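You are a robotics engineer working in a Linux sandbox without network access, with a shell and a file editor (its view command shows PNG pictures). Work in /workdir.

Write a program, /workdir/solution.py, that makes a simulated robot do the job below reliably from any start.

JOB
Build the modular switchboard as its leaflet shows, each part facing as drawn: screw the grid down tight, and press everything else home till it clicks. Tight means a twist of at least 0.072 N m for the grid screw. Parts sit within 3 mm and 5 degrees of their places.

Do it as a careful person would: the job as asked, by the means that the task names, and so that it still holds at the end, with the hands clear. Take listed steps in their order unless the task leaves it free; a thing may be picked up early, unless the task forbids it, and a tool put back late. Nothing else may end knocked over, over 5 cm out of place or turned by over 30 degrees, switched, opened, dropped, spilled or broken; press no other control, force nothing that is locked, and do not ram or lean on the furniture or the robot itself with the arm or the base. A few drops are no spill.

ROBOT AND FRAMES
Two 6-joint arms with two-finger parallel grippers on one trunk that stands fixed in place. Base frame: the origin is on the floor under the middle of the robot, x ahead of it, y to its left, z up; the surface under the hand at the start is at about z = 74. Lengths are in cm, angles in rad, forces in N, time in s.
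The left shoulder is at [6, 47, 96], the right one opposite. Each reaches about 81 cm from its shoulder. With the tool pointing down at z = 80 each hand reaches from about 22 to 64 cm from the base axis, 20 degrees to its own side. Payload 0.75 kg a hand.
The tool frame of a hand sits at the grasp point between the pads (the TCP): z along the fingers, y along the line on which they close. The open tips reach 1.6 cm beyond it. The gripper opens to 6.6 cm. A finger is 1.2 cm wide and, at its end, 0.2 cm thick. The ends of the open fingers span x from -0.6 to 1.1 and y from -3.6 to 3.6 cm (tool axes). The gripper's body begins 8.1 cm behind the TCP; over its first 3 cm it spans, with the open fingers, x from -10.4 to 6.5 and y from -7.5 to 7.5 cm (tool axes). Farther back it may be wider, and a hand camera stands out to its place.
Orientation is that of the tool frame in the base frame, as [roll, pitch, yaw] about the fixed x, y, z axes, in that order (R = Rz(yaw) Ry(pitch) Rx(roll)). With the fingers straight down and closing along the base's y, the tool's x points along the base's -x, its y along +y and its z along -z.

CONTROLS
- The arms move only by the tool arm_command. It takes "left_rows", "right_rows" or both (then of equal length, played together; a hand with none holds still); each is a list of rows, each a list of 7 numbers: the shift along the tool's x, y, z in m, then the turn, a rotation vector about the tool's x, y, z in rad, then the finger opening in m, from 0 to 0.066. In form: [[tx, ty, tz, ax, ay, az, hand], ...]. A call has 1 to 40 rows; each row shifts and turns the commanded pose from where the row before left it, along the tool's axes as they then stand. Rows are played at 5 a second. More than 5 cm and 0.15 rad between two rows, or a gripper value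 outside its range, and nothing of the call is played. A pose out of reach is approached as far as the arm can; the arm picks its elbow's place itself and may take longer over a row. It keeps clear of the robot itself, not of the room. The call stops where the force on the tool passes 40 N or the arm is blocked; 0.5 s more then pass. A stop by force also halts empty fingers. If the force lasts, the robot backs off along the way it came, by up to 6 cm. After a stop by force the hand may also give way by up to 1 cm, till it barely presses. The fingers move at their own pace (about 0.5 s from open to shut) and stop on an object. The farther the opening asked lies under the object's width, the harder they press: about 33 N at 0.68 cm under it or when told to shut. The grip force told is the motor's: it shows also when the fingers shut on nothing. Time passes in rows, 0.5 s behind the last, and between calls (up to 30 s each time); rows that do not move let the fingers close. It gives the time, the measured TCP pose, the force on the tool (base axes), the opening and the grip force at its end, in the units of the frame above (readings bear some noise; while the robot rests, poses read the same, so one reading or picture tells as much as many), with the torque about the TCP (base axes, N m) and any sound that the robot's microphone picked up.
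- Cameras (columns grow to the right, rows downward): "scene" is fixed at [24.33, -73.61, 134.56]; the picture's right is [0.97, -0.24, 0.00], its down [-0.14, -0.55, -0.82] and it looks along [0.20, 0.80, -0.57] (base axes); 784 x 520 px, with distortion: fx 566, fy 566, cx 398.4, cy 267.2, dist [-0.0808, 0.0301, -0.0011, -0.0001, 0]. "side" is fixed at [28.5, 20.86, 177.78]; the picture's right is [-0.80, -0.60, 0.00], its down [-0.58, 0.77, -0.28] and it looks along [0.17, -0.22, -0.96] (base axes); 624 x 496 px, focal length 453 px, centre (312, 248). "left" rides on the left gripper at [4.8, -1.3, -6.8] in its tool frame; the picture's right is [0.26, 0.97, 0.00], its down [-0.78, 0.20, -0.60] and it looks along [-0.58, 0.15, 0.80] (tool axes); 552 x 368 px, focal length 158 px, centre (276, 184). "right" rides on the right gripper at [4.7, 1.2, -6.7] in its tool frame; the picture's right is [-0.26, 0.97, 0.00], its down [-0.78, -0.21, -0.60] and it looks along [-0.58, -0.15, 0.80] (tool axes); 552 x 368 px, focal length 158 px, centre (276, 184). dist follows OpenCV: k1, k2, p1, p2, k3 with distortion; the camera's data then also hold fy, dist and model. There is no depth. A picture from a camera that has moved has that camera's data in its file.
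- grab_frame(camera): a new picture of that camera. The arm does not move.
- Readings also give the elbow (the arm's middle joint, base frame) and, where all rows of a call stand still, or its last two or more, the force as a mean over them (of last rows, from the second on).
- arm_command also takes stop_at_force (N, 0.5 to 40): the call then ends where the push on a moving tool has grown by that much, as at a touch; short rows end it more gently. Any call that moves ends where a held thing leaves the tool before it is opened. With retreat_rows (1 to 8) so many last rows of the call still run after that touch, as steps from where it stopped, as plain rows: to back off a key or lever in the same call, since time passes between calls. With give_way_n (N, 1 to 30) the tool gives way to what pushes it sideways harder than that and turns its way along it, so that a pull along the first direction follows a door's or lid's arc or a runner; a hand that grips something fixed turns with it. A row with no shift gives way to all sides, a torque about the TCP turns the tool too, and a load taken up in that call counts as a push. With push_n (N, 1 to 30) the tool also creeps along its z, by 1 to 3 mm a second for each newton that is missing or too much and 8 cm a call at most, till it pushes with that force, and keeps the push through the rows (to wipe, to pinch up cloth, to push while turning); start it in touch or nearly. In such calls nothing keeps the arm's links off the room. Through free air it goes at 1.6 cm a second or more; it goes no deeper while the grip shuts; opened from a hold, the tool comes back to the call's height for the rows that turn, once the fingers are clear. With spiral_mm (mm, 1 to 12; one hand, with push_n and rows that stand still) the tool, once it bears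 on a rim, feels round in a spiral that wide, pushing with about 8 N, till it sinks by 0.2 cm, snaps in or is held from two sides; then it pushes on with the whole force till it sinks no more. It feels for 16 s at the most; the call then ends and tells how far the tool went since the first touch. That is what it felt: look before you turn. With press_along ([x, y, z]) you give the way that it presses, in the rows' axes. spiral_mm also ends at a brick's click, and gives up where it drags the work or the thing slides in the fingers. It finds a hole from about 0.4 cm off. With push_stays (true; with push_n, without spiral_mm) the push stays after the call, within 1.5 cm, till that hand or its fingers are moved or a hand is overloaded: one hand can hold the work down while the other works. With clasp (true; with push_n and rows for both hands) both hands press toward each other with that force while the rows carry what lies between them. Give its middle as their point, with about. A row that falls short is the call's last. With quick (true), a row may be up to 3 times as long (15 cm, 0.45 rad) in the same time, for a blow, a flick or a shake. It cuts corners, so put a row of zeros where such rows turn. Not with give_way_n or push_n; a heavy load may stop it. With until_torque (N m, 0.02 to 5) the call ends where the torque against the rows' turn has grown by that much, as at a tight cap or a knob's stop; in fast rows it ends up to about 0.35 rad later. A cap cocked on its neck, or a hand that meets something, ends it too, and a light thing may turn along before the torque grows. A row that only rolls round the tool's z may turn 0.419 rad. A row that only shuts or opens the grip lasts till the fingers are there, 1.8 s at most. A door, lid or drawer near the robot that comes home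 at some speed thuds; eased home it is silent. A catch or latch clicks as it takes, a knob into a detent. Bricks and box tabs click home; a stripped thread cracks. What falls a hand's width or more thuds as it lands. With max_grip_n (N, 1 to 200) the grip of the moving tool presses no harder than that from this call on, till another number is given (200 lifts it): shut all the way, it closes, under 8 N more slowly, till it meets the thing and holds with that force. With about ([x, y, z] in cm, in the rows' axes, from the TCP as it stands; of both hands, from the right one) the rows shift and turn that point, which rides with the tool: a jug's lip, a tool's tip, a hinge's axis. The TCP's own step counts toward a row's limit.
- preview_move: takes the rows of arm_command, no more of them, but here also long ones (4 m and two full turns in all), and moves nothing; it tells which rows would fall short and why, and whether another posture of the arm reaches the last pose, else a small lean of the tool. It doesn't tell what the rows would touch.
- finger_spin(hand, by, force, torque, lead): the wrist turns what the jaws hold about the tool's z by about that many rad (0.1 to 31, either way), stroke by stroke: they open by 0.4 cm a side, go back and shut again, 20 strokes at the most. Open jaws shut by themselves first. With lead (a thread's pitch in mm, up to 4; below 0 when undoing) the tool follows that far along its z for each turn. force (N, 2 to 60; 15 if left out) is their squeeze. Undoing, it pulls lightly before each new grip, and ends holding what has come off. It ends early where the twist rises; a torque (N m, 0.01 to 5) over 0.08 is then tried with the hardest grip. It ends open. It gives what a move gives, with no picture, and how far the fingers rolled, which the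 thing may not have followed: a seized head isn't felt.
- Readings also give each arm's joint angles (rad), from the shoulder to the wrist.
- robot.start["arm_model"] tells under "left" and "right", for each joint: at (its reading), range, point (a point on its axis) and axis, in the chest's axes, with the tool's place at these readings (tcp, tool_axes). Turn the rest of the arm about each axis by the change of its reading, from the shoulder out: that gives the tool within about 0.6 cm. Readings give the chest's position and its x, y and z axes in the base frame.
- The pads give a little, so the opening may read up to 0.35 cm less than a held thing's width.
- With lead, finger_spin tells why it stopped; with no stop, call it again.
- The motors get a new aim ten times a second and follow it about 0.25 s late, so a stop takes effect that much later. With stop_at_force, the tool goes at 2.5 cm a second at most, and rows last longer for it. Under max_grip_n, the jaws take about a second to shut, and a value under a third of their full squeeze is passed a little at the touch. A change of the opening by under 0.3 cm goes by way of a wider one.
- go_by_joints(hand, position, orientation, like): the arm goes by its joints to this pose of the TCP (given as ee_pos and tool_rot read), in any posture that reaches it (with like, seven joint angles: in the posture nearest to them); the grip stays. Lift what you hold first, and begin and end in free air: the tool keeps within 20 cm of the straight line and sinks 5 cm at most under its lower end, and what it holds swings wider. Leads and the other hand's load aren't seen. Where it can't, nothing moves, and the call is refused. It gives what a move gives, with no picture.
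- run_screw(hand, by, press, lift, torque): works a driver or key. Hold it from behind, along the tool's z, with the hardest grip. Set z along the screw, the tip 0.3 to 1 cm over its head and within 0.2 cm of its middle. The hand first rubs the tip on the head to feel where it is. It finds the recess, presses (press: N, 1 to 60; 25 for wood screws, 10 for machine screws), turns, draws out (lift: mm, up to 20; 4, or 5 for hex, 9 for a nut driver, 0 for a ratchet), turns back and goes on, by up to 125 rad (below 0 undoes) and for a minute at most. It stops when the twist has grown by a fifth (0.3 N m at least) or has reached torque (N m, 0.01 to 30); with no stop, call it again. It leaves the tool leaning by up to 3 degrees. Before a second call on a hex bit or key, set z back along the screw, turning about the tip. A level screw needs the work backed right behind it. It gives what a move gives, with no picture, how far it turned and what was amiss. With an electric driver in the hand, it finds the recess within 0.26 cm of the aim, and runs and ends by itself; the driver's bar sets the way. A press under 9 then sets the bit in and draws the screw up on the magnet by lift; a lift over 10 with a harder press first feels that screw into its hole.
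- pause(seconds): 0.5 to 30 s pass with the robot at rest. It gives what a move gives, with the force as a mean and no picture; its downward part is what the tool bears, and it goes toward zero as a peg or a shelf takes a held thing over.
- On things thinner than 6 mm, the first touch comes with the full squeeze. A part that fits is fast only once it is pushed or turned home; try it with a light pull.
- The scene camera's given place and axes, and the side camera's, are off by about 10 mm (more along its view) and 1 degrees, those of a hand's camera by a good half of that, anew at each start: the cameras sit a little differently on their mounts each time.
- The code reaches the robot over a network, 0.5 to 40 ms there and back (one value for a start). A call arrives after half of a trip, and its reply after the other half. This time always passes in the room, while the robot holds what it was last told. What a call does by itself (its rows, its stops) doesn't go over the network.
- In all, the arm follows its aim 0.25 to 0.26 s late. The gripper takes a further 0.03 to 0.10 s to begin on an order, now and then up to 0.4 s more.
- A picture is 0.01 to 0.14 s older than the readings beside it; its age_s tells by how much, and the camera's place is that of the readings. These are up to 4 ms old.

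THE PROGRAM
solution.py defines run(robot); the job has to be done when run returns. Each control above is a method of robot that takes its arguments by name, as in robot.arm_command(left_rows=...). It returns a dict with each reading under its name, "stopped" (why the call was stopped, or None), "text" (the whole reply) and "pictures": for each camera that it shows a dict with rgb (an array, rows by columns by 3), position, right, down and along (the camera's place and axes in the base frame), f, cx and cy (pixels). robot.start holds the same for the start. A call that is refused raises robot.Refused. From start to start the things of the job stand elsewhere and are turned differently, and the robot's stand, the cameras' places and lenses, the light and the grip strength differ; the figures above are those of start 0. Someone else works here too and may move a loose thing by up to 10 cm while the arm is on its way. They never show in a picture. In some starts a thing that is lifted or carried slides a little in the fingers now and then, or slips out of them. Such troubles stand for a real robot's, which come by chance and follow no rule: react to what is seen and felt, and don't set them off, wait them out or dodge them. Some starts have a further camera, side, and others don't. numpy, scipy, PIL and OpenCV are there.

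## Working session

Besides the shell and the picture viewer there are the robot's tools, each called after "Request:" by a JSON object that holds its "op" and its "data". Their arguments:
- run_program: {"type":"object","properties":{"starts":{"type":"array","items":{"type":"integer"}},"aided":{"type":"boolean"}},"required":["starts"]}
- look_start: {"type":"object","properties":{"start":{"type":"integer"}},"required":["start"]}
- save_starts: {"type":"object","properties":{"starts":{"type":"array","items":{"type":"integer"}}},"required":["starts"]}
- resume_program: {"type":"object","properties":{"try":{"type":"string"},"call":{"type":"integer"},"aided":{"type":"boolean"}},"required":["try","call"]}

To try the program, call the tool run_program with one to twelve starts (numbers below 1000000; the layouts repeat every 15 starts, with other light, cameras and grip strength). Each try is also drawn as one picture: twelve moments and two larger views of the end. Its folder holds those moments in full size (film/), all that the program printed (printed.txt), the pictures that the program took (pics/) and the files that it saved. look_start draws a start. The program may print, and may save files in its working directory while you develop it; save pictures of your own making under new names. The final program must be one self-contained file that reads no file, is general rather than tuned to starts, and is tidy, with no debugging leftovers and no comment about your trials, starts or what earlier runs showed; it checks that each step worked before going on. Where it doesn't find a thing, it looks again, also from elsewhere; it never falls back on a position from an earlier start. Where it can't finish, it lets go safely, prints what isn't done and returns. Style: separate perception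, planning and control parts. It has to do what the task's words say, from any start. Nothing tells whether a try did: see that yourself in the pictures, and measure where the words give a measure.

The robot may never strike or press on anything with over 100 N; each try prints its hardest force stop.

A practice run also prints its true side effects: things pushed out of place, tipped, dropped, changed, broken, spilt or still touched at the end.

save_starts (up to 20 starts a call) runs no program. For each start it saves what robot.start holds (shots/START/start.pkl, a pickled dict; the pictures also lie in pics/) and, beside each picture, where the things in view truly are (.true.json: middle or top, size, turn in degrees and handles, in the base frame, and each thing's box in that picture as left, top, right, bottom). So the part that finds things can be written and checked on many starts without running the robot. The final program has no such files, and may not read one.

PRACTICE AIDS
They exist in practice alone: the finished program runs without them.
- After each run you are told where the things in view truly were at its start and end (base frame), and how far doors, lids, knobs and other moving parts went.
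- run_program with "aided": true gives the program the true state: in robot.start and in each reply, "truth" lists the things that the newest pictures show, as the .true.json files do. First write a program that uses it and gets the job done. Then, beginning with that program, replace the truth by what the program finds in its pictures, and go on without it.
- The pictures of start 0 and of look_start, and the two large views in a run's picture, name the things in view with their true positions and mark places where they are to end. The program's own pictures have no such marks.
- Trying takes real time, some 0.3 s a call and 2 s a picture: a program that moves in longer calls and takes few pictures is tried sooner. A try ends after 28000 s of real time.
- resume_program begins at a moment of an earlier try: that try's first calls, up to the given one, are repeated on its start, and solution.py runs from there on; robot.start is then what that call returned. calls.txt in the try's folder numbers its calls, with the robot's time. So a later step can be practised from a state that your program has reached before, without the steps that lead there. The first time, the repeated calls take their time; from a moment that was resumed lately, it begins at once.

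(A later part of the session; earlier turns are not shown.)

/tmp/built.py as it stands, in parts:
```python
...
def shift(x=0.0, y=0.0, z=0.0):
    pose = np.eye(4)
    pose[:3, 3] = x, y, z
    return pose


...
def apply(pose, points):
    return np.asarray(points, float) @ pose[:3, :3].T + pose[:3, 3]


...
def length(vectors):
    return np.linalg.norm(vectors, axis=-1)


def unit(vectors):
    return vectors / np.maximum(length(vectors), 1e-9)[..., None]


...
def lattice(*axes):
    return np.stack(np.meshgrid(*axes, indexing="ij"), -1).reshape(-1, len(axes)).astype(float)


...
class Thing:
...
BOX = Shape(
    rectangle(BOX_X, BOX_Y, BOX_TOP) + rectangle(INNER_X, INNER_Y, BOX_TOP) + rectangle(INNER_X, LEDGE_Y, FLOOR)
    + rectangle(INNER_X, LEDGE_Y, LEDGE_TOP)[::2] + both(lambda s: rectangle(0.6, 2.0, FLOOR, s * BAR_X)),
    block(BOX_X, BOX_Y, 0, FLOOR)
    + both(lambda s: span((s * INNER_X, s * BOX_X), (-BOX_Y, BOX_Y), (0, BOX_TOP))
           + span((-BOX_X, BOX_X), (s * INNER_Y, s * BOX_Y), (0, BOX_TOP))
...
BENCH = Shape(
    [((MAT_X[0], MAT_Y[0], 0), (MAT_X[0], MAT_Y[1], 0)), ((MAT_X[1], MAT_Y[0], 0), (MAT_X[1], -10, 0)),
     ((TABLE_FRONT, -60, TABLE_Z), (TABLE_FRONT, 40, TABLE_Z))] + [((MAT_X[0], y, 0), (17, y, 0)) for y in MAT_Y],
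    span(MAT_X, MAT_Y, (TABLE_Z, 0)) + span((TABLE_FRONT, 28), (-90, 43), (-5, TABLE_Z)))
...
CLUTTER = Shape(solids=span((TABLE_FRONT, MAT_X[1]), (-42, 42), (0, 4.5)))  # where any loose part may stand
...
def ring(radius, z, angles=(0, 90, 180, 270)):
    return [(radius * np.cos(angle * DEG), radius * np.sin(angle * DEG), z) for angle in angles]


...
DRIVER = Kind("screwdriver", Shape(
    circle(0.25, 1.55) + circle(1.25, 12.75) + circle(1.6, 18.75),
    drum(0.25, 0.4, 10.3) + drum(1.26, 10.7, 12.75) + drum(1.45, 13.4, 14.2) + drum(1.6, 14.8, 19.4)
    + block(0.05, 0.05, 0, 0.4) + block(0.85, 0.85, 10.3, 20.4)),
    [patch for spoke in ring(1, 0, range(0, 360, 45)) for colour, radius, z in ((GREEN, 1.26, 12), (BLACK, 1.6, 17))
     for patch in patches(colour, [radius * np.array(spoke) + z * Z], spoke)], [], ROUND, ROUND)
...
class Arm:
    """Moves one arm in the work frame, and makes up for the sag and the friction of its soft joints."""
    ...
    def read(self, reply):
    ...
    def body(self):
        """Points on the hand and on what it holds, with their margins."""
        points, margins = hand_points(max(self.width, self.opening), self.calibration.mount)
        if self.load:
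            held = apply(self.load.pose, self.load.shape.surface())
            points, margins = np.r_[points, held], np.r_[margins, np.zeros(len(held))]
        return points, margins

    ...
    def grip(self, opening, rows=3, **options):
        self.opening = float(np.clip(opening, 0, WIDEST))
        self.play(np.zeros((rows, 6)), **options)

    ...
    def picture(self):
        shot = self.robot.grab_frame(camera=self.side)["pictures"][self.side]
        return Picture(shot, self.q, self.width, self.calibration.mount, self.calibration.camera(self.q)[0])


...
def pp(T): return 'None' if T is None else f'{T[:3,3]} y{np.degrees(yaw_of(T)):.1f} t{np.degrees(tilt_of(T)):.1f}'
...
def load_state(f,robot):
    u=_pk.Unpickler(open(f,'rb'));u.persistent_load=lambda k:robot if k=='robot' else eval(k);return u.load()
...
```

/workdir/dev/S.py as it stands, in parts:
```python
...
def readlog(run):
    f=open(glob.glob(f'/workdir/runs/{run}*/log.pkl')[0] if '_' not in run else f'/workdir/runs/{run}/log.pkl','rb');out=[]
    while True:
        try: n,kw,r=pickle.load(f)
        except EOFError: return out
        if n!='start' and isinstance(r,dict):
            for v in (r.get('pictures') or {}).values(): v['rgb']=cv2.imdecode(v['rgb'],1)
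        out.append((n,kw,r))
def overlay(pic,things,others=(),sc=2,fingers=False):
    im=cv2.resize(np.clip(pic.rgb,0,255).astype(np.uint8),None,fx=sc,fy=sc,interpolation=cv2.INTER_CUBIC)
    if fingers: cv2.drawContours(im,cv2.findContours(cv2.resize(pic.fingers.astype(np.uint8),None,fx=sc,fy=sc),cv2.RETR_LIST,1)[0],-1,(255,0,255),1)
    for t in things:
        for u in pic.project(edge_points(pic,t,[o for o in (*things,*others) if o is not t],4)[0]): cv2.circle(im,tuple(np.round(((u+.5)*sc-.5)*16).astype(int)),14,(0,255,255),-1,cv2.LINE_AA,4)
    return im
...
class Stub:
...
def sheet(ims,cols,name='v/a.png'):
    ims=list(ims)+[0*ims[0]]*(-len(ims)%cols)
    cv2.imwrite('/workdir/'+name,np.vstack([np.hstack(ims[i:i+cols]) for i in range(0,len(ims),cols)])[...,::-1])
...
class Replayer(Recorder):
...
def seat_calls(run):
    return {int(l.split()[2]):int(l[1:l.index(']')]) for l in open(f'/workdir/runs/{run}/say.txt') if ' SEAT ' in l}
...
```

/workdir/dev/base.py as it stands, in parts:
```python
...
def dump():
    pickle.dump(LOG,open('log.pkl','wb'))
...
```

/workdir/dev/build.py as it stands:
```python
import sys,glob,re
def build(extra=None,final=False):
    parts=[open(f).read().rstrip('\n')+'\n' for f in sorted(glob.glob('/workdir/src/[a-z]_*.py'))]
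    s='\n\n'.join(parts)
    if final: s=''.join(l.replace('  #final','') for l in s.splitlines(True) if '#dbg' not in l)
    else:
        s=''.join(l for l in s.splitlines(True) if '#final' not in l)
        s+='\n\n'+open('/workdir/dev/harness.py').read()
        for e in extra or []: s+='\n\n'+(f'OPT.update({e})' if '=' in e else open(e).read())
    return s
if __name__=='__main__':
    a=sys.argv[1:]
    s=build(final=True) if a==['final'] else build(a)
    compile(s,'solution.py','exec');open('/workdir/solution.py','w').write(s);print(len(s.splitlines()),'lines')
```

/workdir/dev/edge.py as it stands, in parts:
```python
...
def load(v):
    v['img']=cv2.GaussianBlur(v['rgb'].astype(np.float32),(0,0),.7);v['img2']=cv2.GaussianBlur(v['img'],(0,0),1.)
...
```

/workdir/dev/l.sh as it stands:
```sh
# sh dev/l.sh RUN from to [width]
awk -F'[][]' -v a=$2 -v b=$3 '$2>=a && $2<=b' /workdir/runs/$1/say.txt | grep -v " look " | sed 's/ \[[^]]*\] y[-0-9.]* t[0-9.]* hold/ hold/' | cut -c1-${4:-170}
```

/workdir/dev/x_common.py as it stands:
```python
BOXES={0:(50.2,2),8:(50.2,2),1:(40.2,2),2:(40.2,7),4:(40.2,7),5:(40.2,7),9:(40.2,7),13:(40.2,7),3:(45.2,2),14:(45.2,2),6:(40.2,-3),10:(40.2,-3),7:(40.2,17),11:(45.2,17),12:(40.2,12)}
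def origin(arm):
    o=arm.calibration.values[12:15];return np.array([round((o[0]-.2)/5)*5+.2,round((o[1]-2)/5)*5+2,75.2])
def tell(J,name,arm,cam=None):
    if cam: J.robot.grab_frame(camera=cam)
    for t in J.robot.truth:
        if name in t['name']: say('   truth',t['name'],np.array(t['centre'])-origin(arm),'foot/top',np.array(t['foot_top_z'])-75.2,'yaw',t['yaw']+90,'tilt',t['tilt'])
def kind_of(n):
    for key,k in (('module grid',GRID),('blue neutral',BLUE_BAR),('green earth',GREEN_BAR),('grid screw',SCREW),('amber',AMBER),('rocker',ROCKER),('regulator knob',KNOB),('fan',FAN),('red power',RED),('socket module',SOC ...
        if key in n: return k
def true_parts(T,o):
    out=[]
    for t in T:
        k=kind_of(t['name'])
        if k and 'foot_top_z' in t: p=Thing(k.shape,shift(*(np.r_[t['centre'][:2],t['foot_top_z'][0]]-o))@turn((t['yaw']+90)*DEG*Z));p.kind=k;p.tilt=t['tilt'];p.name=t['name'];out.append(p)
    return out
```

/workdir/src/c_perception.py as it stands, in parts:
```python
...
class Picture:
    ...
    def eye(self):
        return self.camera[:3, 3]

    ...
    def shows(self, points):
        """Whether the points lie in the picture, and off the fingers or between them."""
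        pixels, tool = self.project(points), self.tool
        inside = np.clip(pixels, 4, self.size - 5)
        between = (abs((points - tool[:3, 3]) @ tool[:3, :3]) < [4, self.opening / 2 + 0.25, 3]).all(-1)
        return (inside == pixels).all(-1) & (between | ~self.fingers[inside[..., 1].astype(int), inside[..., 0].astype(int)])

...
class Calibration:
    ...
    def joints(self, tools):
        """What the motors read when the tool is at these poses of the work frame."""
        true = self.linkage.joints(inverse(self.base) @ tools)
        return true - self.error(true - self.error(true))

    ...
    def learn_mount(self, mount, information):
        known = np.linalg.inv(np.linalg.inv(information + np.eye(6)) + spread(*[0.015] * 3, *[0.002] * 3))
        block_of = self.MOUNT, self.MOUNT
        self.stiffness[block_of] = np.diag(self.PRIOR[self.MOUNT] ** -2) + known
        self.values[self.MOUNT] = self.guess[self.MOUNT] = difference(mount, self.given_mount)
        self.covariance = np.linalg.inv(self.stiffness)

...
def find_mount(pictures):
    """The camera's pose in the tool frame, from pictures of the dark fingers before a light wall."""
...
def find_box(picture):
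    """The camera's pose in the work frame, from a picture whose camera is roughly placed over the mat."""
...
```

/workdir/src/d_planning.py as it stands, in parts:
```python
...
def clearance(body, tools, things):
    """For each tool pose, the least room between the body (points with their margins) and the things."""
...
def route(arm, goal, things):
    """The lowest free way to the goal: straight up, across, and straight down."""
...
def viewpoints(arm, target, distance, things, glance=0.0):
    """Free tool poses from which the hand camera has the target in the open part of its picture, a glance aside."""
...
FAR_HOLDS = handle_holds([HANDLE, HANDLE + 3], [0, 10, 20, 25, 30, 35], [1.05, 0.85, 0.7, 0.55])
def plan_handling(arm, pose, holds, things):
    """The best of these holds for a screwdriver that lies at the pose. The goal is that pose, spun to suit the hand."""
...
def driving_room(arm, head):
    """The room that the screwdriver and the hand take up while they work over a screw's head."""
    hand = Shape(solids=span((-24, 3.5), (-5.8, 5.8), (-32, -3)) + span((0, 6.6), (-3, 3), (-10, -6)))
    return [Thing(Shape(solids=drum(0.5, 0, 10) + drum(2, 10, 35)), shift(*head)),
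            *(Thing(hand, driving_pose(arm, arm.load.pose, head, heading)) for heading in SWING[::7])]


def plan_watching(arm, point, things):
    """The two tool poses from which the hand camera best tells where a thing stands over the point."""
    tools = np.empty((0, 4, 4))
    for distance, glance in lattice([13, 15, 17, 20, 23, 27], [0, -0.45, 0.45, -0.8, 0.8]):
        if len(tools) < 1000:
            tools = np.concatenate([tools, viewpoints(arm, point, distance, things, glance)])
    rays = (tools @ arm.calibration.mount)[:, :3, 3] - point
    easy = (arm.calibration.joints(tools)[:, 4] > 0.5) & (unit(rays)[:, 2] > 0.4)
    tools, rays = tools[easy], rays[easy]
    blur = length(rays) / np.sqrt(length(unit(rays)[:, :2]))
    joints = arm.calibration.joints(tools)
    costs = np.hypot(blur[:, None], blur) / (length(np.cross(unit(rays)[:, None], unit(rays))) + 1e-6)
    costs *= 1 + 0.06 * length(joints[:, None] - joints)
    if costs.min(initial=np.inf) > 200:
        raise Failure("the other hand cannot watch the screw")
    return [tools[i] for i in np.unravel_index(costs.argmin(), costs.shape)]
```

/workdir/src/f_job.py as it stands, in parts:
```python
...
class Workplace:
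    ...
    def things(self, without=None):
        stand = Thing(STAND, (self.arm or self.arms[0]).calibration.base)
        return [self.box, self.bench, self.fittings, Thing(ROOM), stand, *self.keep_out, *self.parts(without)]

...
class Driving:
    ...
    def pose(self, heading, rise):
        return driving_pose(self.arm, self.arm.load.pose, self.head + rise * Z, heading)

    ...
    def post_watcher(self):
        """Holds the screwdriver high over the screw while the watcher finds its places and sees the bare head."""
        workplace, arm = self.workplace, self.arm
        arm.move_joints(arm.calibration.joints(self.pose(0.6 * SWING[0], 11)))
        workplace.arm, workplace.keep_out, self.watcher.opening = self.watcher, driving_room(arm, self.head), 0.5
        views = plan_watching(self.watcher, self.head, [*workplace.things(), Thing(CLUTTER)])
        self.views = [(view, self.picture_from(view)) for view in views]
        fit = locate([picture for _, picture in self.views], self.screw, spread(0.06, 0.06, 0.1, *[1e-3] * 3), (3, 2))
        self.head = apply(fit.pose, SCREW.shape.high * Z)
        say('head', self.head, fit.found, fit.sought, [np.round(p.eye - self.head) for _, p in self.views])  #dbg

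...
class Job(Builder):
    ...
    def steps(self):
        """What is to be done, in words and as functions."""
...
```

Request:
{"op": "resume_program", "data": {"try": "051_start6", "call": 451, "aided": true}}

```text
start 6: the program ran to its end; ended at 729 s after 54 calls; force stops 0; side effects: grid driver is still touched; picture: runs/053_start6/film.png
truly, at the start (base frame, cm): grey module grid middle [36.2, 24.0, 77.6], turned -90.0 degrees; blue neutral bar middle [53.6, -17.1, 75.9], turned -177.0 degrees; green earth bar middle [57.2, -23.5, 75.9], turned -90.0 degrees; amber indicator module middle [31.3, -40.6, 76.9], turned -34.0 degrees; white rocker switch middle [33.7, -18.2, 76.9], turned 67.0 degrees; white rocker switch middle [40.0, -32.4, 76.9], turned -90.0 degrees; white rocker switch middle [29.9, -27.0, 76.9], turned 84.0 degrees; fan regulator middle [48.8, -39.3, 77.4], turned 155.0 degrees; red power switch middle [32.5, -32.4, 76.9], turned -90.0 degrees; socket module middle [49.0, -31.3, 76.9], turned 24.0 degrees; cream blank module middle [37.1, -26.5, 76.9], turned -30.0 degrees; white rocker switch middle [52.2, -22.0, 76.9], turned 146.0 degrees; grey bell push middle [46.1, -22.3, 76.9], turned -11.0 degrees; white cover plate middle [51.8, 24.0, 77.7], turned -90.0 degrees; black regulator knob middle [55.7, -39.5, 75.9], turned 90.0 degrees; wooden wall box middle [40.2, -3.0, 77.7], turned -90.0 degrees
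truly, at the end (base frame, cm): grey module grid middle [40.1, -2.8, 79.5], turned -90.0 degrees; blue neutral bar middle [43.1, -2.9, 76.5], turned -91.0 degrees; green earth bar middle [37.1, -2.9, 76.5], turned -90.0 degrees; grid screw middle [40.1, -11.9, 79.3], turned 126.0 degrees; amber indicator module middle [31.3, -40.6, 76.9], turned -34.0 degrees; white rocker switch middle [33.7, -18.2, 76.9], turned 67.0 degrees; white rocker switch middle [40.0, -32.4, 76.9], turned -90.0 degrees; white rocker switch middle [29.9, -27.0, 76.9], turned 85.0 degrees; fan regulator middle [48.8, -39.3, 77.4], turned 155.0 degrees; red power switch middle [32.5, -32.4, 76.9], turned -90.0 degrees; socket module middle [49.0, -31.3, 76.9], turned 24.0 degrees; cream blank module middle [37.1, -26.5, 76.9], turned -30.0 degrees; white rocker switch middle [52.3, -22.0, 76.9], turned 142.0 degrees; grey bell push middle [46.1, -22.3, 76.9], turned -11.0 degrees; white cover plate middle [51.8, 24.0, 77.7], turned -90.0 degrees; black regulator knob middle [55.7, -39.5, 75.9], turned 90.0 degrees
```

```bash
cd /workdir && sh dev/l.sh 053_start6 36 400 200; cat > /tmp/a.py <<'E'
from dev.S import *
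import dev.S as S
ims=[]
ot=S.trace_blade
def tb(p,b,pose,reach):
    r=ot(p,b,pose,reach);ch,m,sc,row,line=tb.seen;print(m,sc,None if r is None else (r[0]-pose[:3,3],r[1]-pose[:3,3]-8*pose[:3,2]))
    im=np.dstack([np.uint8(np.clip(ch*255,0,255))]*3);im[np.arange(len(line)),line]=255,0,0;im[row]=0,255,0
    ims.append(np.hstack([cv2.resize(im[::-1],(250,368)),overlay(p,[Thing(DRIVER.shape,pose)],sc=1),np.uint8(b.rgb)]));return r
S.trace_blade=tb
LG=readlog('053_start6');R=Replayer(LG,0);J=load_state('runs/051_start6/state6.pkl',R)
for a in J.arms:a.read(R.start)
try: J.steps()[6][1]()
except (Failure,Done) as e: print(repr(e))
sheet(ims,1)
E
python3 - < /tmp/a.py | tail -4
```

```text
[37] held 56 72 <-2 0 20|-0.5 -0.7 0.2> w 3.17
[47] head [-0. -9. 5.] 42 64 [array([11., 1., 10.]), array([-4., -9., 11.])]
[54] LAST FAILURE the screwdriver's tip is not to be seen
[54] too many failures
[54] END clock 729.5 real 78.33 cpu 14.86 MB 213
[0] held 56 72 <-2 0 20|-0.5 -0.7 0.2> w 3.17
[0] head [-0. -9. 5.] 42 64 [array([11., 1., 10.]), array([-4., -9., 11.])]
0.4334191 0.0033360592 None
Failure("the screwdriver's tip is not to be seen")
```

View /workdir/v/a.png

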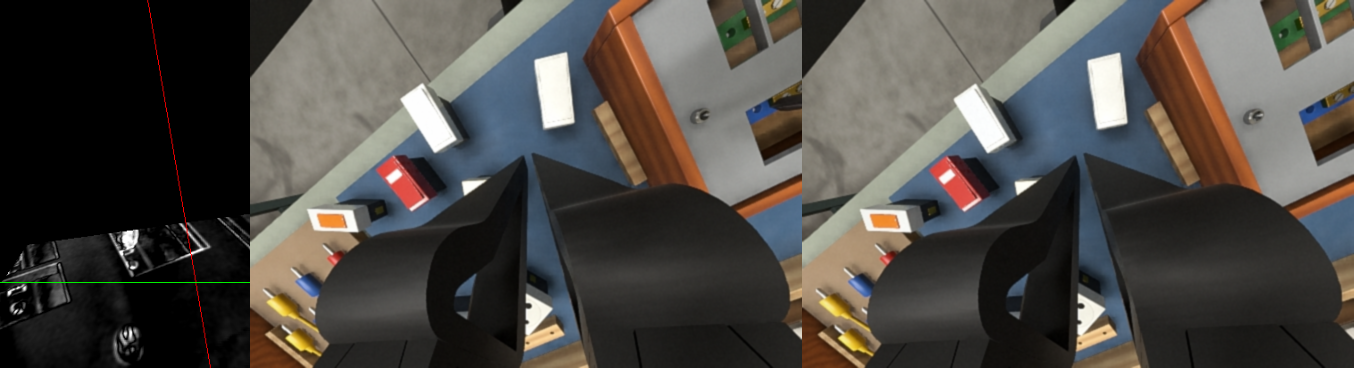

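```bash
cd /workdir && cat > /tmp/e.py <<'E'
from dev.ed import sub
sub('d','''def plan_watching(arm, point, things):
...
    tools, rays = tools[easy], rays[easy]''','''def plan_watching(arm, picture, point, things):
    """The two tool poses from which the camera that took the picture best tells where a blade stands over the point."""
    tools, blade = np.empty((0, 4, 4)), point + np.array([*ring(0.7, 0), *ring(1.5, 3), *ring(1, 6.5)])
    for distance, glance in lattice([12, 14, 16, 19, 22, 26], [0, -0.4, 0.4, -0.7, 0.7]):
        if len(tools) < 600:
            more = viewpoints(arm, point + 2.5 * Z, distance, things, glance)
            cameras = more @ arm.calibration.mount
            shown = picture.shows(apply(picture.camera, (blade - cameras[:, None, :3, 3]) @ cameras[:, :3, :3])).all(1)
            steep = unit(cameras[:, :3, 3] - point)[:, 2] > 0.4
            tools = np.concatenate([tools, more[shown & steep & (arm.calibration.joints(more)[:, 4] > 0.5)]])
    rays = (tools @ arm.calibration.mount)[:, :3, 3] - point''')
sub('f','''        workplace.arm, workplace.keep_out, self.watcher.opening = self.watcher, driving_room(arm, self.head), 0.5
        views = plan_watching(self.watcher, self.head,''','''        workplace.arm, workplace.keep_out = self.watcher, driving_room(arm, self.head)
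        self.watcher.grip(0.5)
        views = plan_watching(self.watcher, self.watcher.picture(), self.head,''')
E
python3 - < /tmp/e.py; cat dev/t20.py
```

```text
from dev.S import *
import dev.S as S
S._SAY[0]=''
for b in sorted(set(BOXES.values())):
    J=builder(22);arm,eye=J.arms
    for a in J.arms: a.calibration.values[12:14]+=np.array(b)-BOXES[7]
    J.loose=[p for p in J.loose if p.kind is not GRID];J.built=[Part(GRID,J.seats[2].pose)]
    home=shift(15.25,5.8)@DRIVER_LYING;print(b,end=' ')
    def show(c): 
        if np.isinf(c.cost): return 'none'
        T=c.goal@c.take;return f'c{c.cost:.0f} s{strain(arm,T):.1f} d{1.63-apply(c.held,HANDLE*Z)[2]:.2f} p{np.degrees(-np.arcsin(c.held[2,2])):.0f} r{np.degrees(np.arcsin(T[2,1])):.0f}'
    c=plan_handling(arm,home,WORKING_HOLDS,J.things());print(show(c),'|',show(plan_handling(arm,home,FAR_HOLDS,J.things())),'|',show(plan_handling(arm,DRIVER_RELAY,WORKING_HOLDS,J.things())))
    arm.load=Part(DRIVER,handle_holds([HANDLE],[8],[1.1])[0]);arm.linkage.posture=-1
    for y in (-9,9):
        head=np.array([0,y,5.]);q=arm.calibration.joints(np.array([driving_pose(arm,arm.load.pose,head+r*Z,h) for h,r in ((.84,0),(0,0),(0,11))]));J.arm=eye;eye.opening=eye.width=.5
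        try: V=plan_watching(eye,head,J.things()+driving_room(arm,head)+[Thing(CLUTTER)])
        except Failure: V=[]
        R=[(v@eye.calibration.mount)[:3,3]-head for v in V]
        print('   ',y,'q2',q[:,2],'q4',q[:,4],[(int(length(r)),int(np.degrees(np.arctan2(r[1],r[0]))),int(np.degrees(np.arcsin(unit(r)[2])))) for r in R],[eye.calibration.joints(v)[3:].round(1).tolist() for v in V])
```

```bash
cd /workdir && sed -i 's/plan_watching(eye,head,/plan_watching(eye,Picture(dict(rgb=np.zeros((368,552,3)),f=158,cx=276,cy=184),None,.5,eye.calibration.mount,shift()),head,/' dev/t20.py && python3 - <<'E'
s=open('/workdir/dev/t20.py').read()
s+='''        th=J.things()+driving_room(arm,head)+[Thing(CLUTTER)]
        for a,b in ((eye.rest,V[0]),(V[0],V[1]),(V[1],V[0]),(V[1],eye.rest),(V[0],eye.rest)) if V else ():
            eye.q=eye.calibration.joints(a)
            try: r=route(eye,b,th);print('',len(r),round(clearance(eye.body(),np.array(r),th).min(),1),end='')
            except Failure: print(' NOWAY',end='')
        print()
'''
s=s.replace("for v in V])\n","for v in V],end='')\n")
open('/workdir/dev/t20.py','w').write(s)
E
time python3 -m dev.t20 | cut -c1-200 | sed 's/q2.*q4 \[[^]]*\]//'
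```

```text
(40.2, -3) none | c-1 s1.0 d0.70 p25 r-12 | c-10 s0.0 d1.25 p-0 r-0
    -9  [(13, -110, 46), (13, -16, 41)] [[0.7, 0.7, -0.1], [0.4, 1.6, 2.5]] 13 2.0 32 2.0 32 2.0 31 2.2 13 2.0
    9  [(15, -36, 40), (20, -132, 29)] [[0.7, 1.3, 2.6], [-0.7, 0.6, 1.5]] 35 2.4 22 2.4 22 2.4 25 2.7 35 2.4
(40.2, 2) c-2 s1.2 d0.80 p5 r-15 | c-3 s0.4 d0.85 p20 r-9 | c-10 s0.0 d1.25 p-0 r-0
    -9  [(13, -110, 46), (13, -16, 41)] [[0.7, 0.7, 0.0], [0.4, 1.6, 2.6]] 14 2.0 31 2.0 31 2.0 33 2.2 14 2.0
    9  [(15, -42, 46), (20, -132, 29)] [[0.7, 1.0, 2.1], [-0.6, 0.7, 1.5]] 33 2.5 19 2.1 19 2.1 26 2.1 33 2.5
(40.2, 7) c-6 s0.8 d1.10 p5 r-6 | c-6 s0.3 d1.05 p10 r-6 | c-10 s0.0 d1.25 p-0 r-0
    -9  [(13, -18, 49), (15, -116, 41)] [[0.5, 1.4, 2.2], [1.1, 0.6, 0.1]] 30 2.1 28 2.1 28 2.1 15 2.1 30 2.1
    9  [(17, -46, 45), (22, -138, 26)] [[0.5, 0.7, 2.3], [-0.3, 0.5, 1.7]] 35 2.8 16 2.6 16 2.6 28 2.7 35 2.8
(40.2, 12) c-6 s0.1 d1.10 p5 r-6 | c-6 s0.2 d1.05 p-0 r-6 | c-10 s0.0 d1.25 p-0 r-0
    -9  [(15, -40, 31), (20, -132, 29)] [[0.7, 1.4, 2.8], [-0.7, 0.5, 1.6]] 37 2.4 25 2.4 25 2.4 25 2.9 37 2.4
    9  [(20, -124, 27), (20, -56, 34)] [[-0.2, 0.7, 1.2], [0.5, 0.7, 2.6]] 24 2.7 18 2.1 18 2.1 38 2.1 24 2.7
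(40.2, 17) c-6 s0.0 d1.10 p-0 r-6 | c-6 s0.0 d1.05 p-0 r-6 | c-10 s0.0 d1.25 p-0 r-0
    -9  [(13, -34, 52), (20, -132, 29)] [[0.5, 1.1, 2.3], [-0.7, 0.6, 1.5]] 32 2.0 18 2.0 18 2.0 25 2.5 32 2.0
    9  [(23, -133, 30), (26, -66, 24)] [[0.6, 0.5, 1.4], [0.6, 0.6, 2.9]] 28 2.3 18 2.3 18 2.3 39 2.4 28 2.3
(45.2, 2) none | c0 s1.5 d0.55 p25 r-15 | c-10 s0.0 d1.25 p-0 r-0
    -9  [(13, -18, 49), (17, -118, 33)] [[0.5, 1.5, 2.1], [0.4, 0.6, 0.2]] 29 2.1 28 2.0 28 2.0 13 2.0 29 2.1
    9  [(17, -46, 45), (20, -124, 27)] [[0.6, 0.8, 2.1], [-0.1, 0.5, 1.0]] 33 2.8 16 2.0 16 2.0 21 2.7 33 2.8
(45.2, 17) c-6 s0.5 d1.10 p5 r-6 | c-6 s0.3 d1.05 p10 r-6 | c-10 s0.0 d1.25 p-0 r-0
    -9  [(14, -37, 57), (17, -118, 33)] [[0.6, 0.7, 1.8], [0.2, 0.7, 0.7]] 30 2.0 20 2.0 20 2.0 18 2.0 30 2.0
    9  [(27, -133, 29), (27, -78, 27)] [[0.6, 0.6, 1.3], [0.3, 0.8, -2.8]] 27 2.2 38 2.2 38 2.2 36 3.7 27 2.2
(50.2, 2) none | c5 s1.5 d-0.95 p30 r-24 | c-10 s0.0 d1.25 p-0 r-0
    -9  [(14, -57, 26), (17, -132, 40)] [[0.7, 1.1, -1.3], [1.1, 0.6, 0.2]] 24 2.3 22 2.3 22 2.3 15 2.3 24 2.3
    9  [(17, -65, 39), (22, -138, 26)] [[0.7, 1.0, 2.8], [-0.1, 0.5, 1.3]] 38 3.0 19 1.9 19 1.9 24 2.3 38 3.0
real	1m29.055s
user	1m23.444s
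sys	0m1.599s
```

```bash
cd /workdir && python3 dev/build.py "state='051_start6/state6.pkl'" until=9 fails=0 watch=1
```

```text
2548 lines
```

Request:
{"op": "resume_program", "data": {"try": "051_start6", "call": 451, "aided": true}}

```text
start 6: the program ran to its end; ended at 1136 s after 359 calls; force stops 0; side effects: grid driver is still touched; picture: runs/054_start6/film.png
truly, at the start (base frame, cm): grey module grid middle [36.2, 24.0, 77.6], turned -90.0 degrees; blue neutral bar middle [53.6, -17.1, 75.9], turned -177.0 degrees; green earth bar middle [57.2, -23.5, 75.9], turned -90.0 degrees; amber indicator module middle [31.3, -40.6, 76.9], turned -34.0 degrees; white rocker switch middle [33.7, -18.2, 76.9], turned 67.0 degrees; white rocker switch middle [40.0, -32.4, 76.9], turned -90.0 degrees; white rocker switch middle [29.9, -27.0, 76.9], turned 84.0 degrees; fan regulator middle [48.8, -39.3, 77.4], turned 155.0 degrees; red power switch middle [32.5, -32.4, 76.9], turned -90.0 degrees; socket module middle [49.0, -31.3, 76.9], turned 24.0 degrees; cream blank module middle [37.1, -26.5, 76.9], turned -30.0 degrees; white rocker switch middle [52.2, -22.0, 76.9], turned 146.0 degrees; grey bell push middle [46.1, -22.3, 76.9], turned -11.0 degrees; white cover plate middle [51.8, 24.0, 77.7], turned -90.0 degrees; black regulator knob middle [55.7, -39.5, 75.9], turned 90.0 degrees; wooden wall box middle [40.2, -3.0, 77.7], turned -90.0 degrees
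truly, at the end (base frame, cm): grey module grid middle [40.1, -2.8, 79.5], turned -90.0 degrees; blue neutral bar middle [43.1, -2.9, 76.5], turned -91.0 degrees; green earth bar middle [37.1, -2.9, 76.5], turned -90.0 degrees; grid screw middle [40.1, -11.9, 79.3], turned 34.0 degrees; amber indicator module middle [31.3, -40.6, 76.9], turned -34.0 degrees; white rocker switch middle [33.7, -18.2, 76.9], turned 67.0 degrees; white rocker switch middle [40.0, -32.4, 76.9], turned -90.0 degrees; white rocker switch middle [29.9, -27.0, 76.9], turned 85.0 degrees; fan regulator middle [48.8, -39.3, 77.4], turned 155.0 degrees; red power switch middle [32.5, -32.4, 76.9], turned -90.0 degrees; socket module middle [49.0, -31.3, 76.9], turned 24.0 degrees; cream blank module middle [37.1, -26.5, 76.9], turned -30.0 degrees; white rocker switch middle [52.3, -22.0, 76.9], turned 142.0 degrees; grey bell push middle [46.1, -22.3, 76.9], turned -11.0 degrees; white cover plate middle [51.8, 24.0, 77.7], turned -90.0 degrees; black regulator knob middle [55.7, -39.5, 75.9], turned 90.0 degrees
A grid screw took a twist of 0.16 N m.
A grid screw took a twist of 0.17 N m.
```

```bash
cd /workdir; sh dev/l.sh 054_start6 40 600 130 | awk '/ turn /{n++; if(n%3) {last=$0; next}} {if(last!="" && $0 !~ / turn /) print last; last=""; print}'
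```

```text
[42] set down <-7 -5 -9|-0.0 0.0 -0.2> [2.2 -1.1 -2.7]
[44] PLAN driver -9.98 [-4. 13.13 2.95] [[-1. 0. 0. ] [15.84 0. 0.38]] [0.56 0.42 2.05 0.14 0.65 2.11]
[47] confirm screwdriver 1.0 <14 -8 -5|-0.9 0.2 3.8> 0.0
[50] confirm screwdriver 0.99 <2 1 -5|-0.0 0.0 0.1> 0.0
[52] at <4 9 -4|0.0 0.1 0.2> [4.6 -2.5 -3.5]
[55] held 55 72 <-0 2 11|0.8 -0.6 -0.2> w 3.17
[67] head [0.01 -8.98 4.98] 44 64 [array([-3., -11., 7.]), array([10., -1., 9.])]
[74] tip 0.84 3.2 <19 3 -33|0.9 -0.3 -0.0> [0.19 -0. 2.75] 0.86 253 282
[81] tip 0.84 1.6 <-2 -3 10|-0.2 0.1 -0.0> [0.02 -0.21 1.85] 0.94 153 164
[88] tip 0.84 0.8 <6 5 -10|0.3 -0.2 -0.0> [0.02 0.07 0.62] 0.9 242 280
[109] friction [0.19 0.17 0.14 0.1 0.12 0.07 0.08 0.09 0.03 0.03 -0.02 0.03 0.08 0.1 0.13 0.15 0.13 0.15 0.15 0.17 0.16]
[116] tip -0.84 0.8 <26 15 -6|1.0 0.0 0.0> [0.25 0.14 0.7 ] 0.94 154 164
[124] tip 0.84 0.8 <11 -0 25|0.0 -0.5 -0.0> [0.02 0.07 0.86] 0.91 248 283
[134] turn 0.6 [-0.02 -0.04 -0.01] [0.25 -0.1 -0.08] 3.17 -3.1 [(124.0, 79.3), (126.0, 79.3)]
[140] turn 0.36 [0.03 0.03 0.02] [0.28 -0.19 -0.21] 3.17 -3.3 [(124.0, 79.3), (126.0, 79.3)]
[146] turn 0.12 [0.03 0.02 0.04] [0.14 -0.16 -0.34] 3.17 -4.0 [(124.0, 79.3), (123.0, 79.3)]
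[152] turn -0.12 [0.02 -0.01 0.02] [0.1 -0.11 -0.37] 3.17 2.4 [(124.0, 79.3), (109.0, 79.3)]
[158] turn -0.36 [-0.01 0.04 -0. ] [0.1 -0.08 -0.4 ] 3.17 2.4 [(124.0, 79.3), (95.0, 79.3)]
[164] turn -0.6 [0. -0.02 0.01] [0.08 -0.03 -0.44] 3.17 1.1 [(124.0, 79.3), (82.0, 79.3)]
[170] turn -0.84 [-0.03 0.01 -0.02] [0.05 -0.1 -0.43] 3.17 3.3 [(124.0, 79.3), (68.0, 79.3)]
[180] tip 0.84 0.8 <-8 -0 -2|-0.0 0.5 0.0> [-0.1 0.03 0.77] 0.92 152 162
[190] turn 0.6 [0.03 0.01 0.06] [0.14 -0.1 -0.3 ] 3.17 -2.5 [(61.0, 79.3)]
[196] turn 0.36 [0.05 0.06 0.08] [0.18 -0.21 -0.38] 3.17 -3.7 [(48.0, 79.3)]
[202] turn 0.12 [0.12 0.19 0.18] [0.11 -0.17 -0.42] 3.17 -3.5 [(35.0, 79.3)]
[205] SEAT 7 tighten a grid screw call 205 t 913.1
[217] head [0. 9.02 4.94] 36 51 [array([8., -6., 9.]), array([-12., -13., 10.])]
[224] tip 0.84 3.2 <-17 -4 34|-1.0 0.2 0.0> [-0.13 -0.01 3.54] 0.93 282 310
[231] tip 0.84 1.6 <-4 3 0|0.2 -0.2 0.0> [-0.08 -0.1 1.58] 0.95 423 467
[238] tip 0.84 0.8 <-25 -33 5|-0.2 0.2 -0.0> [0.02 -0.21 0.9 ] 0.93 286 310
[259] friction [0.16 0.15 0.13 0.13 0.11 0.14 0.1 0.05 0.08 0.02 0.08 0.06 0.09 0.05 0.08 0.11 0.12 0.06 0.13 0.14 0.14]
[266] tip -0.84 0.8 <30 -51 -6|-0.2 -0.8 0.0> [0.25 -0.59 0.79] 0.91 425 469
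[273] tip -0.84 0.8 <5 19 -12|-0.1 0.1 0.0> [-0.1 0.24 0.57] 0.91 280 310
[281] tip 0.84 0.8 <66 43 -65|1.4 -2.3 0.0> [0.63 0.41 0.17] 0.92 430 469
[288] tip 0.84 0.8 <-22 -14 59|-1.1 1.6 -0.0> [-0.28 -0.15 1.41] 0.92 282 311
[295] tip 0.84 0.8 <3 -2 0|-0.3 -0.1 0.0> [-0.01 0.02 0.67] 0.87 422 464
[305] turn 0.6 [0.04 -0.02 0.03] [0.19 -0.17 0.06] 3.14 1.4 [(124.0, 79.3), (34.0, 79.3)]
[311] turn 0.36 [0.01 -0. -0.06] [0.01 -0.04 -0.19] 3.14 -1.6 [(124.0, 79.3), (34.0, 79.3)]
[317] turn 0.12 [0.01 0.01 -0.03] [0.12 -0.14 -0.24] 3.14 -2.3 [(124.0, 79.3), (34.0, 79.3)]
[323] turn -0.12 [-0.02 -0.05 0.25] [0.14 -0.22 -0.31] 3.14 3.6 [(124.0, 79.3), (34.0, 79.3)]
[325] turn -0.2 [-0.05 0.25 0.3 ] [0.15 -0.27 -0.33] 3.14 4.3 [(119.0, 79.3), (34.0, 79.3)]
[328] SEAT 8 put the screwdriver back call 328 t 1081.1
[341] set down <-16 -4 -13|-0.1 0.1 -0.5> [-4.5 1.8 0.5]
[344] confirm screwdriver 0.98 <-7 -10 3|-1.0 0.0 0.6> 0.0
[344] PLAN driver -3.46 [-4.07 13.03 2.98] [[-0.91 0. -0.42] [14.39 0. 7.48]] [0.33 0.41 2.23 1.09 0.58 1.05]
[347] confirm screwdriver 0.89 <16 4 -3|0.1 0.0 0.5> 0.0
[350] confirm screwdriver 0.79 <-9 2 -2|-0.1 -0.1 -0.4> 0.0
[352] at <9 -4 3|0.0 -0.4 -0.2> [-0.1 -0.2 1.7]
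[355] held 67 82 <1 3 -2|0.0 0.0 0.0> w 3.3
[357] ! w 0.0 heard: thud
[359] hold 0.0 9 43
[359] LAST FAILURE the screwdriver does not sit in the fingers
[359] too many failures
[359] END clock 1136.4 real 448.98 cpu 51.03 MB 180
```

```bash
cd /workdir && sh dev/l.sh 054_start6 0 42 130;  sh dev/l.sh 053_start6 0 36 130; python3 -m dev.show 1 054_start6:347,350,355,359; python3 -m dev.calls 054_start6 352-359
```

```text
[0] SEAT 6 tighten a grid screw call 0 t 637.6
[24] found screwdriver [15.48 -9.69 0.73] y0.3 t87.2 0.78 0.0
[24] PLAN driver -1.09 [15.48 -9.69 0.73] [[-0.91 0. -0.42] [14.39 0. 7.48]] [0.65 1.11 0.75 0.28 0.91 2.12]
[27] confirm screwdriver 0.73 <-10 3 2|1.4 0.0 -0.1> 0.0
[30] confirm screwdriver 0.71 <-9 -0 -3|-0.3 0.0 -0.3> 0.0
[32] at <-13 -1 -9|0.1 0.6 -0.0> [-2.9 1.5 2.1]
[35] held 57 81 <2 -7 -5|-0.0 0.1 -0.2> w 3.33
[42] set down <-7 -5 -9|-0.0 0.0 -0.2> [2.2 -1.1 -2.7]
[0] SEAT 6 tighten a grid screw call 0 t 637.6
[6] found screwdriver [15.08 -9.71 0.64] y1.2 t83.1 0.72 0.0
[6] PLAN driver -5.52 [15.08 -9.71 0.64] [[-0.91 0. -0.42] [14.39 0. 7.13]] [0.7 1.05 0.85 0.11 0.82 2.23]
[9] confirm screwdriver 0.66 <9 6 -1|-2.4 0.2 -1.7> 0.0
[12] confirm screwdriver 0.65 <2 -3 -0|0.1 0.0 0.0> 0.0
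[14] at <2 -21 21|-0.3 -0.3 -0.1> [0.9 -0.9 3.4]
[17] held 62 85 <9 15 -14|-0.3 0.8 0.6> w 3.3
[24] set down <-6 5 -10|0.0 0.2 -0.1> [-0.4 0.7 0.9]
[26] PLAN driver -9.98 [-4. 13.13 2.95] [[-1. 0. 0. ] [15.84 0. 0.38]] [0.56 0.42 2.05 0.14 0.65 2.11]
[29] confirm screwdriver 1.02 <1 -2 -10|-0.8 0.2 1.7> 0.0
[32] confirm screwdriver 1.04 <3 1 -7|0.0 0.0 0.2> 0.0
[34] at <1 -2 -2|0.0 0.0 0.0> [3.6 -1.2 -2.3]
352 1 [0 0 0] {'hand': 'left', 'position': [36.72841977530719, 26.271463050920126, 78.09085434260034], 'orientation': [3.1065657448796804, -0.5484989750651439, -1.4558243710898493], 'like': [0.32855735586888013, 0.4030711170335083, 0.0, 2.226112731545838, 1.0941759626456562, 0.5783181341364897, 1.043809285260361]} [36.68, 26.25, 77.98] [0.33 0.41 2.23 1.1  0.58 1.04] [-0.1, -0.2, 1.7] 4.12 []
353 5 [0. 0. 0.] {'max_grip_n': 200} [36.63, 26.27, 77.94] [0.33 0.41 2.23 1.1  0.58 1.03] [0.6, 0.0, 3.4] 3.3 []
354 4 [ 1.57 -0.16 -1.97] {} [36.63, 26.23, 79.48] [0.33 0.36 2.23 1.04 0.6  1.1 ] [3.8, -2.2, -5.0] 3.3 []
357 24 [ 20.51 -15.88  14.33] {} [56.51, 3.81, 79.77] [0.64 1.08 0.73 0.27 0.93 2.13] [2.4, -1.3, 7.1] 0.0 ['heard: thud']
358 1 [0 0 0] {'hand': 'left', 'position': [55.63570554205254, 3.487782972995019, 79.12909661043872], 'orientation': [-2.971138210380487, -0.4208806987701128, -1.5853795437421685], 'like': [0.6522749729251369, 1.0874706914837537, 0.0, 0.739101542984125, 0.27956872691984064, 0.9380743689767836, 2.122015118812321]} [56.6, 3.9, 79.68] [0.64 1.08 0.73 0.28 0.92 2.12] [2.3, -1.3, 7.4] 0.0 []
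```

View /workdir/v/a.png

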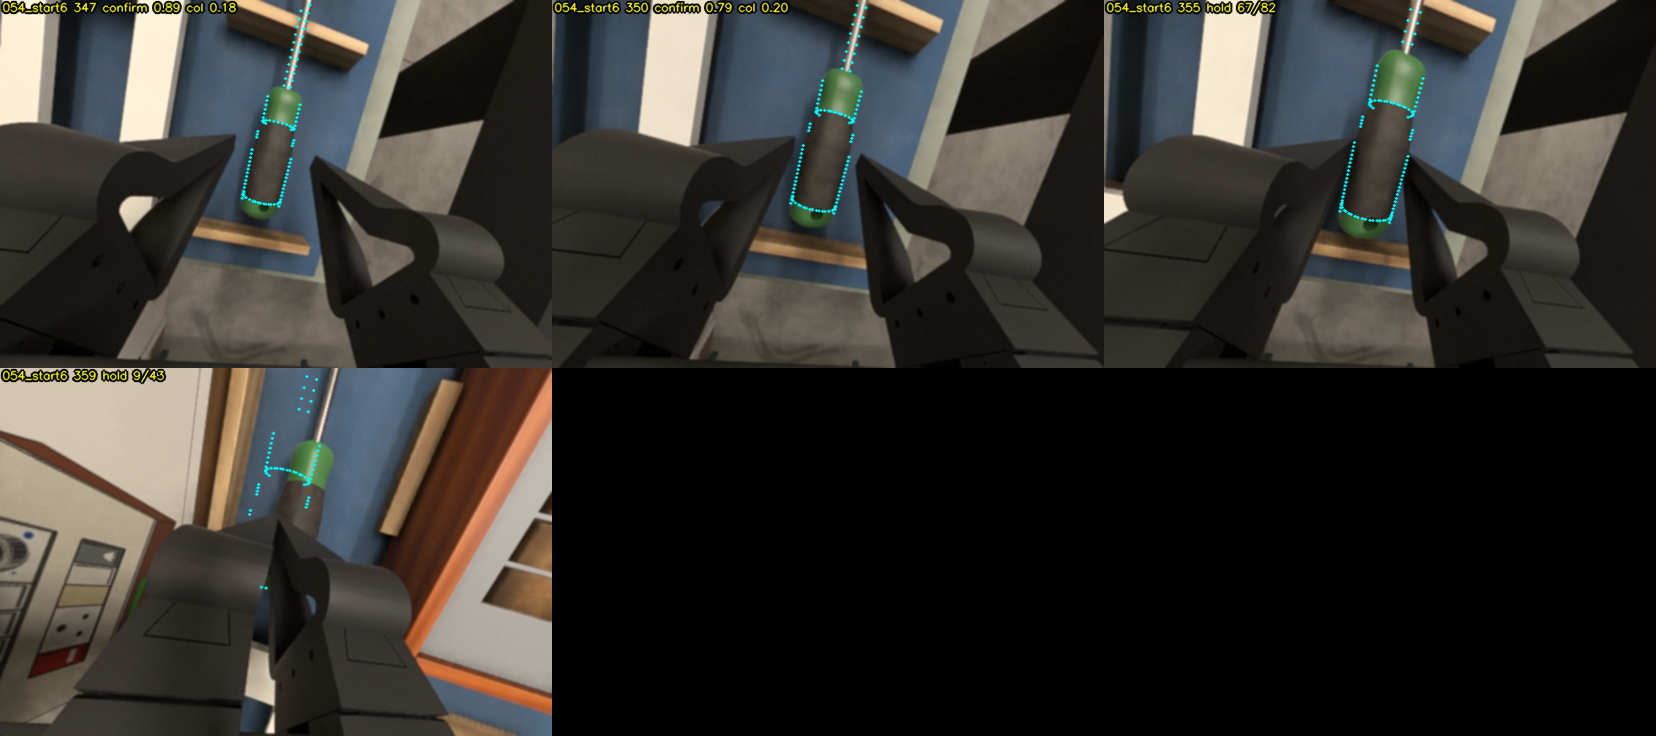

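```bash
cd /workdir && cat > /tmp/e.py <<'E'
from dev.ed import sub
sub('d','- 8 * length(fingertip[:2])','- 16 * length(fingertip[:2])')
sub('f','plan_handling(arm, self.driver_home, FAR_HOLDS, self.things(driver))','plan_handling(arm, shift(z=0.35) @ self.driver_home, FAR_HOLDS, self.things(driver))')
E
python3 - < /tmp/e.py; ls -d runs/02[5-9]* runs/03* runs/04[0-4]* | sed 's/runs.//;s/_start/:/' | tr '\n' ' '; for r in runs/051_* runs/044_*; do echo -n "$r: "; grep -E "^\[[0-9]*\] (box|look)" $r/say.txt | head -45 | awk '{if($2=="box") printf " | B%d/%d",$3,$4; else if(n++<60) printf " %d",100*$5/($6+.01)}' | cut -c1-170; echo; done | grep -v '^$'
```

```text
025:15 025:17 025:18 025:21 025:22 025:26 025:27 025:40 026:21 026:27 027:21 028:21 029:21 030:21 031:21 032:21 033:21 034:21 035:21 036:21 037:10 037:11 037:12 037:2 037:3 037:4 037:7 037:8 038:2 039:2 040:2 041:2 042:2 043:2 044:0 044:1 044:13 044:3 044:5 044:6 044:7 044:9 runs/051_start0:  | B247/271 93 93 93 95 93 91 95 93 93 96 93 94 76 95 89 74 | B199/234 51 49 51 34 46 41 38 36 35 36 27 49 50 42 39 43 46 53 37 41 37 38 38 49 35 42 38
runs/051_start1:  | B239/264 91 95 97 93 93 95 91 94 94 96 92 86 44 81 87 63 | B234/262 88 97 94 94 91 89 94 95 92 81 88 93 86 81 88 92 90 90 93 96 94 88 99 94 92 97 99
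runs/051_start10:  | B242/258 92 92 94 90 93 90 93 89 95 95 89 93 75 87 74 48 | B208/221 93 92 91 97 98 88 98 89 88 91 98 97 92 94 96 97 91 93 92 94 90
runs/051_start11:  | B219/228 91 94 96 94 98 97 95 89 96 95 95 94 90 99 97 94 | B240/248 98 97 94 98 91 97 89 93 93 95 96 96 93 93 84 95 87 86 98 95 98 97 99 91 97 96 97
runs/051_start12:  | B216/253 93 95 93 95 86 94 93 83 89 93 94 96 96 99 93 91 | B260/268 95 99 91 95 98 96 90 93 91 94 96 91 95 94 90 91 94 91 89 93 95
runs/051_start14:  | B252/277 95 96 96 93 94 99 93 92 95 94 95 98 82 97 96 87 | B236/251 96 89 94 93 91 93 93 90 90 92 97 92 90 93 96 92 92 82 87 92 96 99 99
runs/051_start2:  | B247/263 91 88 95 94 86 94 96 96 86 85 90 86 90 59 94 65 | B244/265 90 95 90 95 91 89 81 93 93 95 91 94 91 89 89 86 84 92 90 91 96 96
runs/051_start3:  | B259/285 91 95 92 95 96 94 93 80 91 92 91 87 79 76 79 73 | B223/245 94 92 96 91 94 88 91 94 90 95 93 90 95 91 96 94 90 93 93 92 92 95 93 98 98
runs/051_start6:  | B221/232 93 91 89 90 97 96 93 92 94 95 90 84 78 87 70 45 | B218/238 95 95 97 95 93 94 90 95 96 92 92 89 98 99 97 94 97 99 99 96 95 98 99 99 96 96 99
runs/051_start7:  | B215/233 94 96 95 95 96 93 96 94 92 88 89 93 88 95 98 92 | B228/248 94 93 96 94 88 94 93 91 92 87 90 94 99 92 89 90 95 88 79 96 88 94 97
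runs/051_start8:  | B267/277 79 73 70 79 68 79 76 65 52 69 77 71 74 75 70 49 | B206/237 95 82 59 58 92 95 76 86 94 80 97 94 92 87 94 95 90 97 94 92 97 85 99 97 95 92 95
runs/051_start9:  | B255/281 91 90 95 85 91 93 91 79 93 90 94 91 86 96 87 81 | B236/253 98 96 96 94 96 91 95 95 96 95 95 96 93 93 91 95 94 88 90 84 91 93 86 99 99 99 95
runs/044_start0:  | B252/272 93 93 90 89 91 96 93 93 93 95 99 95 98 99 97 94 | B201/226 91 94 96 96 94 99 92 94 90 97 96 91 86 90 91 92 84 90 74 88 96 93 84 94 96 92 97
runs/044_start1:  | B238/265 91 96 96 92 93 96 87 94 94 95 90 86 50 81 84 63 | B233/262 88 98 93 92 93 95 90 86 89 92 93 93 86 87 88 98 98 88 90 98 93 93 99 99 93 99 99
runs/044_start13:  | B260/277 93 90 97 93 91 91 88 93 92 92 90 83 86 65 84 51 | B231/254 93 92 90 86 93 90 89 84 86 93 95 88 72 90 92 90 95 91 81 88 94 99 73
runs/044_start3:  | B260/285 92 93 97 96 95 91 90 95 95 91 93 84 88 76 66 72 | B221/246 95 92 94 90 93 93 93 91 82 96 96 89 95 92 92 97 89 95 94 90 98
runs/044_start5:  | B249/272 94 95 97 88 86 96 90 91 91 88 90 87 88 52 99 65 | B228/248 92 94 94 93 51 52 60 58 47 89 92 85 69 83 83 94 89 81 75 96 99 81 76 86 88 99 92
runs/044_start6:  | B224/229 94 90 92 90 92 83 95 93 93 96 98 93 96 92 92 90 | B226/236 91 93 92 93 95 95 91 92 94 96 95 93 82 93 90 91 91 94 92 90 93
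runs/044_start7:  | B213/234 96 92 96 94 92 89 90 92 95 95 91 98 93 97 96 80 | B225/249 92 93 95 92 89 93 89 88 93 90 90 96 99 91 89 89 94 90 87 97 88 99 99
runs/044_start9:  | B255/282 91 94 87 88 94 88 88 84 92 95 88 84 14 87 88 45 | B233/255 95 97 98 97 96 93 94 96 95 97 95 95 87 94 97 93 86 88 88 71 93 99 98 99 98 99 97
```

```bash
cd /workdir && cat > dev/mkcal.py <<'E'
from dev.S import *
import dev.S as S
S._SAY[0]=''
out={}
for d in sorted(glob.glob('runs/037_*')+glob.glob('runs/044_*')+glob.glob('runs/051_*')):
    run=d[5:];f=open(d+'/log.pkl','rb');LG=[pickle.load(f) for _ in range(seat_calls(run).get(1,200)+1)]
    out[run]=LG
pickle.dump(out,open('dev/callogs.pkl','wb'))
E
python3 -m dev.mkcal; ls -la dev/callogs.pkl; cat >> dev/S.py <<'E'
def cal_pictures(LG,side):
    """arm (with mount learnt) and the list of (reply, grab reply) of its pictures from find_box on"""
    a=Arm(Stub(LG[0][2]),side,set());L=[];last=None
    for n,kw,r in LG[1:]:
        if isinstance(r,str): continue
        if n!='grab_frame': last=r
        elif kw['camera']==side:
            r=copy.deepcopy(r)
            for v in r['pictures'].values():
                if v['rgb'].ndim<3: v['rgb']=cv2.imdecode(v['rgb'],1)
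            L.append((last,r))
    def pic(i):
        a.read(L[i][0]);a.robot.grab_frame=lambda camera:L[i][1];return a.picture()
    k=0
    while True:
        fit=find_mount([pic(k+i) for i in range(3)]);k+=3
        if fit.share>.8: break
    a.calibration.learn_mount(fit.pose,fit.information)
    return a,lambda i:pic(i+k),len(L)-k
E
cat > /tmp/a.py <<'E'
from dev.S import *
import dev.S as S
S._SAY[0]=''
C=pickle.load(open('dev/callogs.pkl','rb'));ims=[]
for run,side in (('051_start0','right'),('051_start8','left')):
    a,pic,n=cal_pictures(C[run],side);p=pic(0);f=find_box(p);p.camera=f.pose;print(f.found,f.sought,pp(f.pose));ims.append(overlay(p,[Thing(BOX),Thing(BENCH)],sc=1.5))
sheet(ims,2)
E
python3 - < /tmp/a.py
```

```text
Traceback (most recent call last):
  File "/workdir/dev/mkcal.py", line 6, in <module>
    run=d[5:];f=open(d+'/log.pkl','rb');LG=[pickle.load(f) for _ in range(seat_calls(run).get(1,200)+1)]
                                            ~~~~~~~~~~~^^^
EOFError: Ran out of input
ls: cannot access 'dev/callogs.pkl': No such file or directory
Traceback (most recent call last):
  File "<stdin>", line 4, in <module>
FileNotFoundError: [Errno 2] No such file or directory: 'dev/callogs.pkl'
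```

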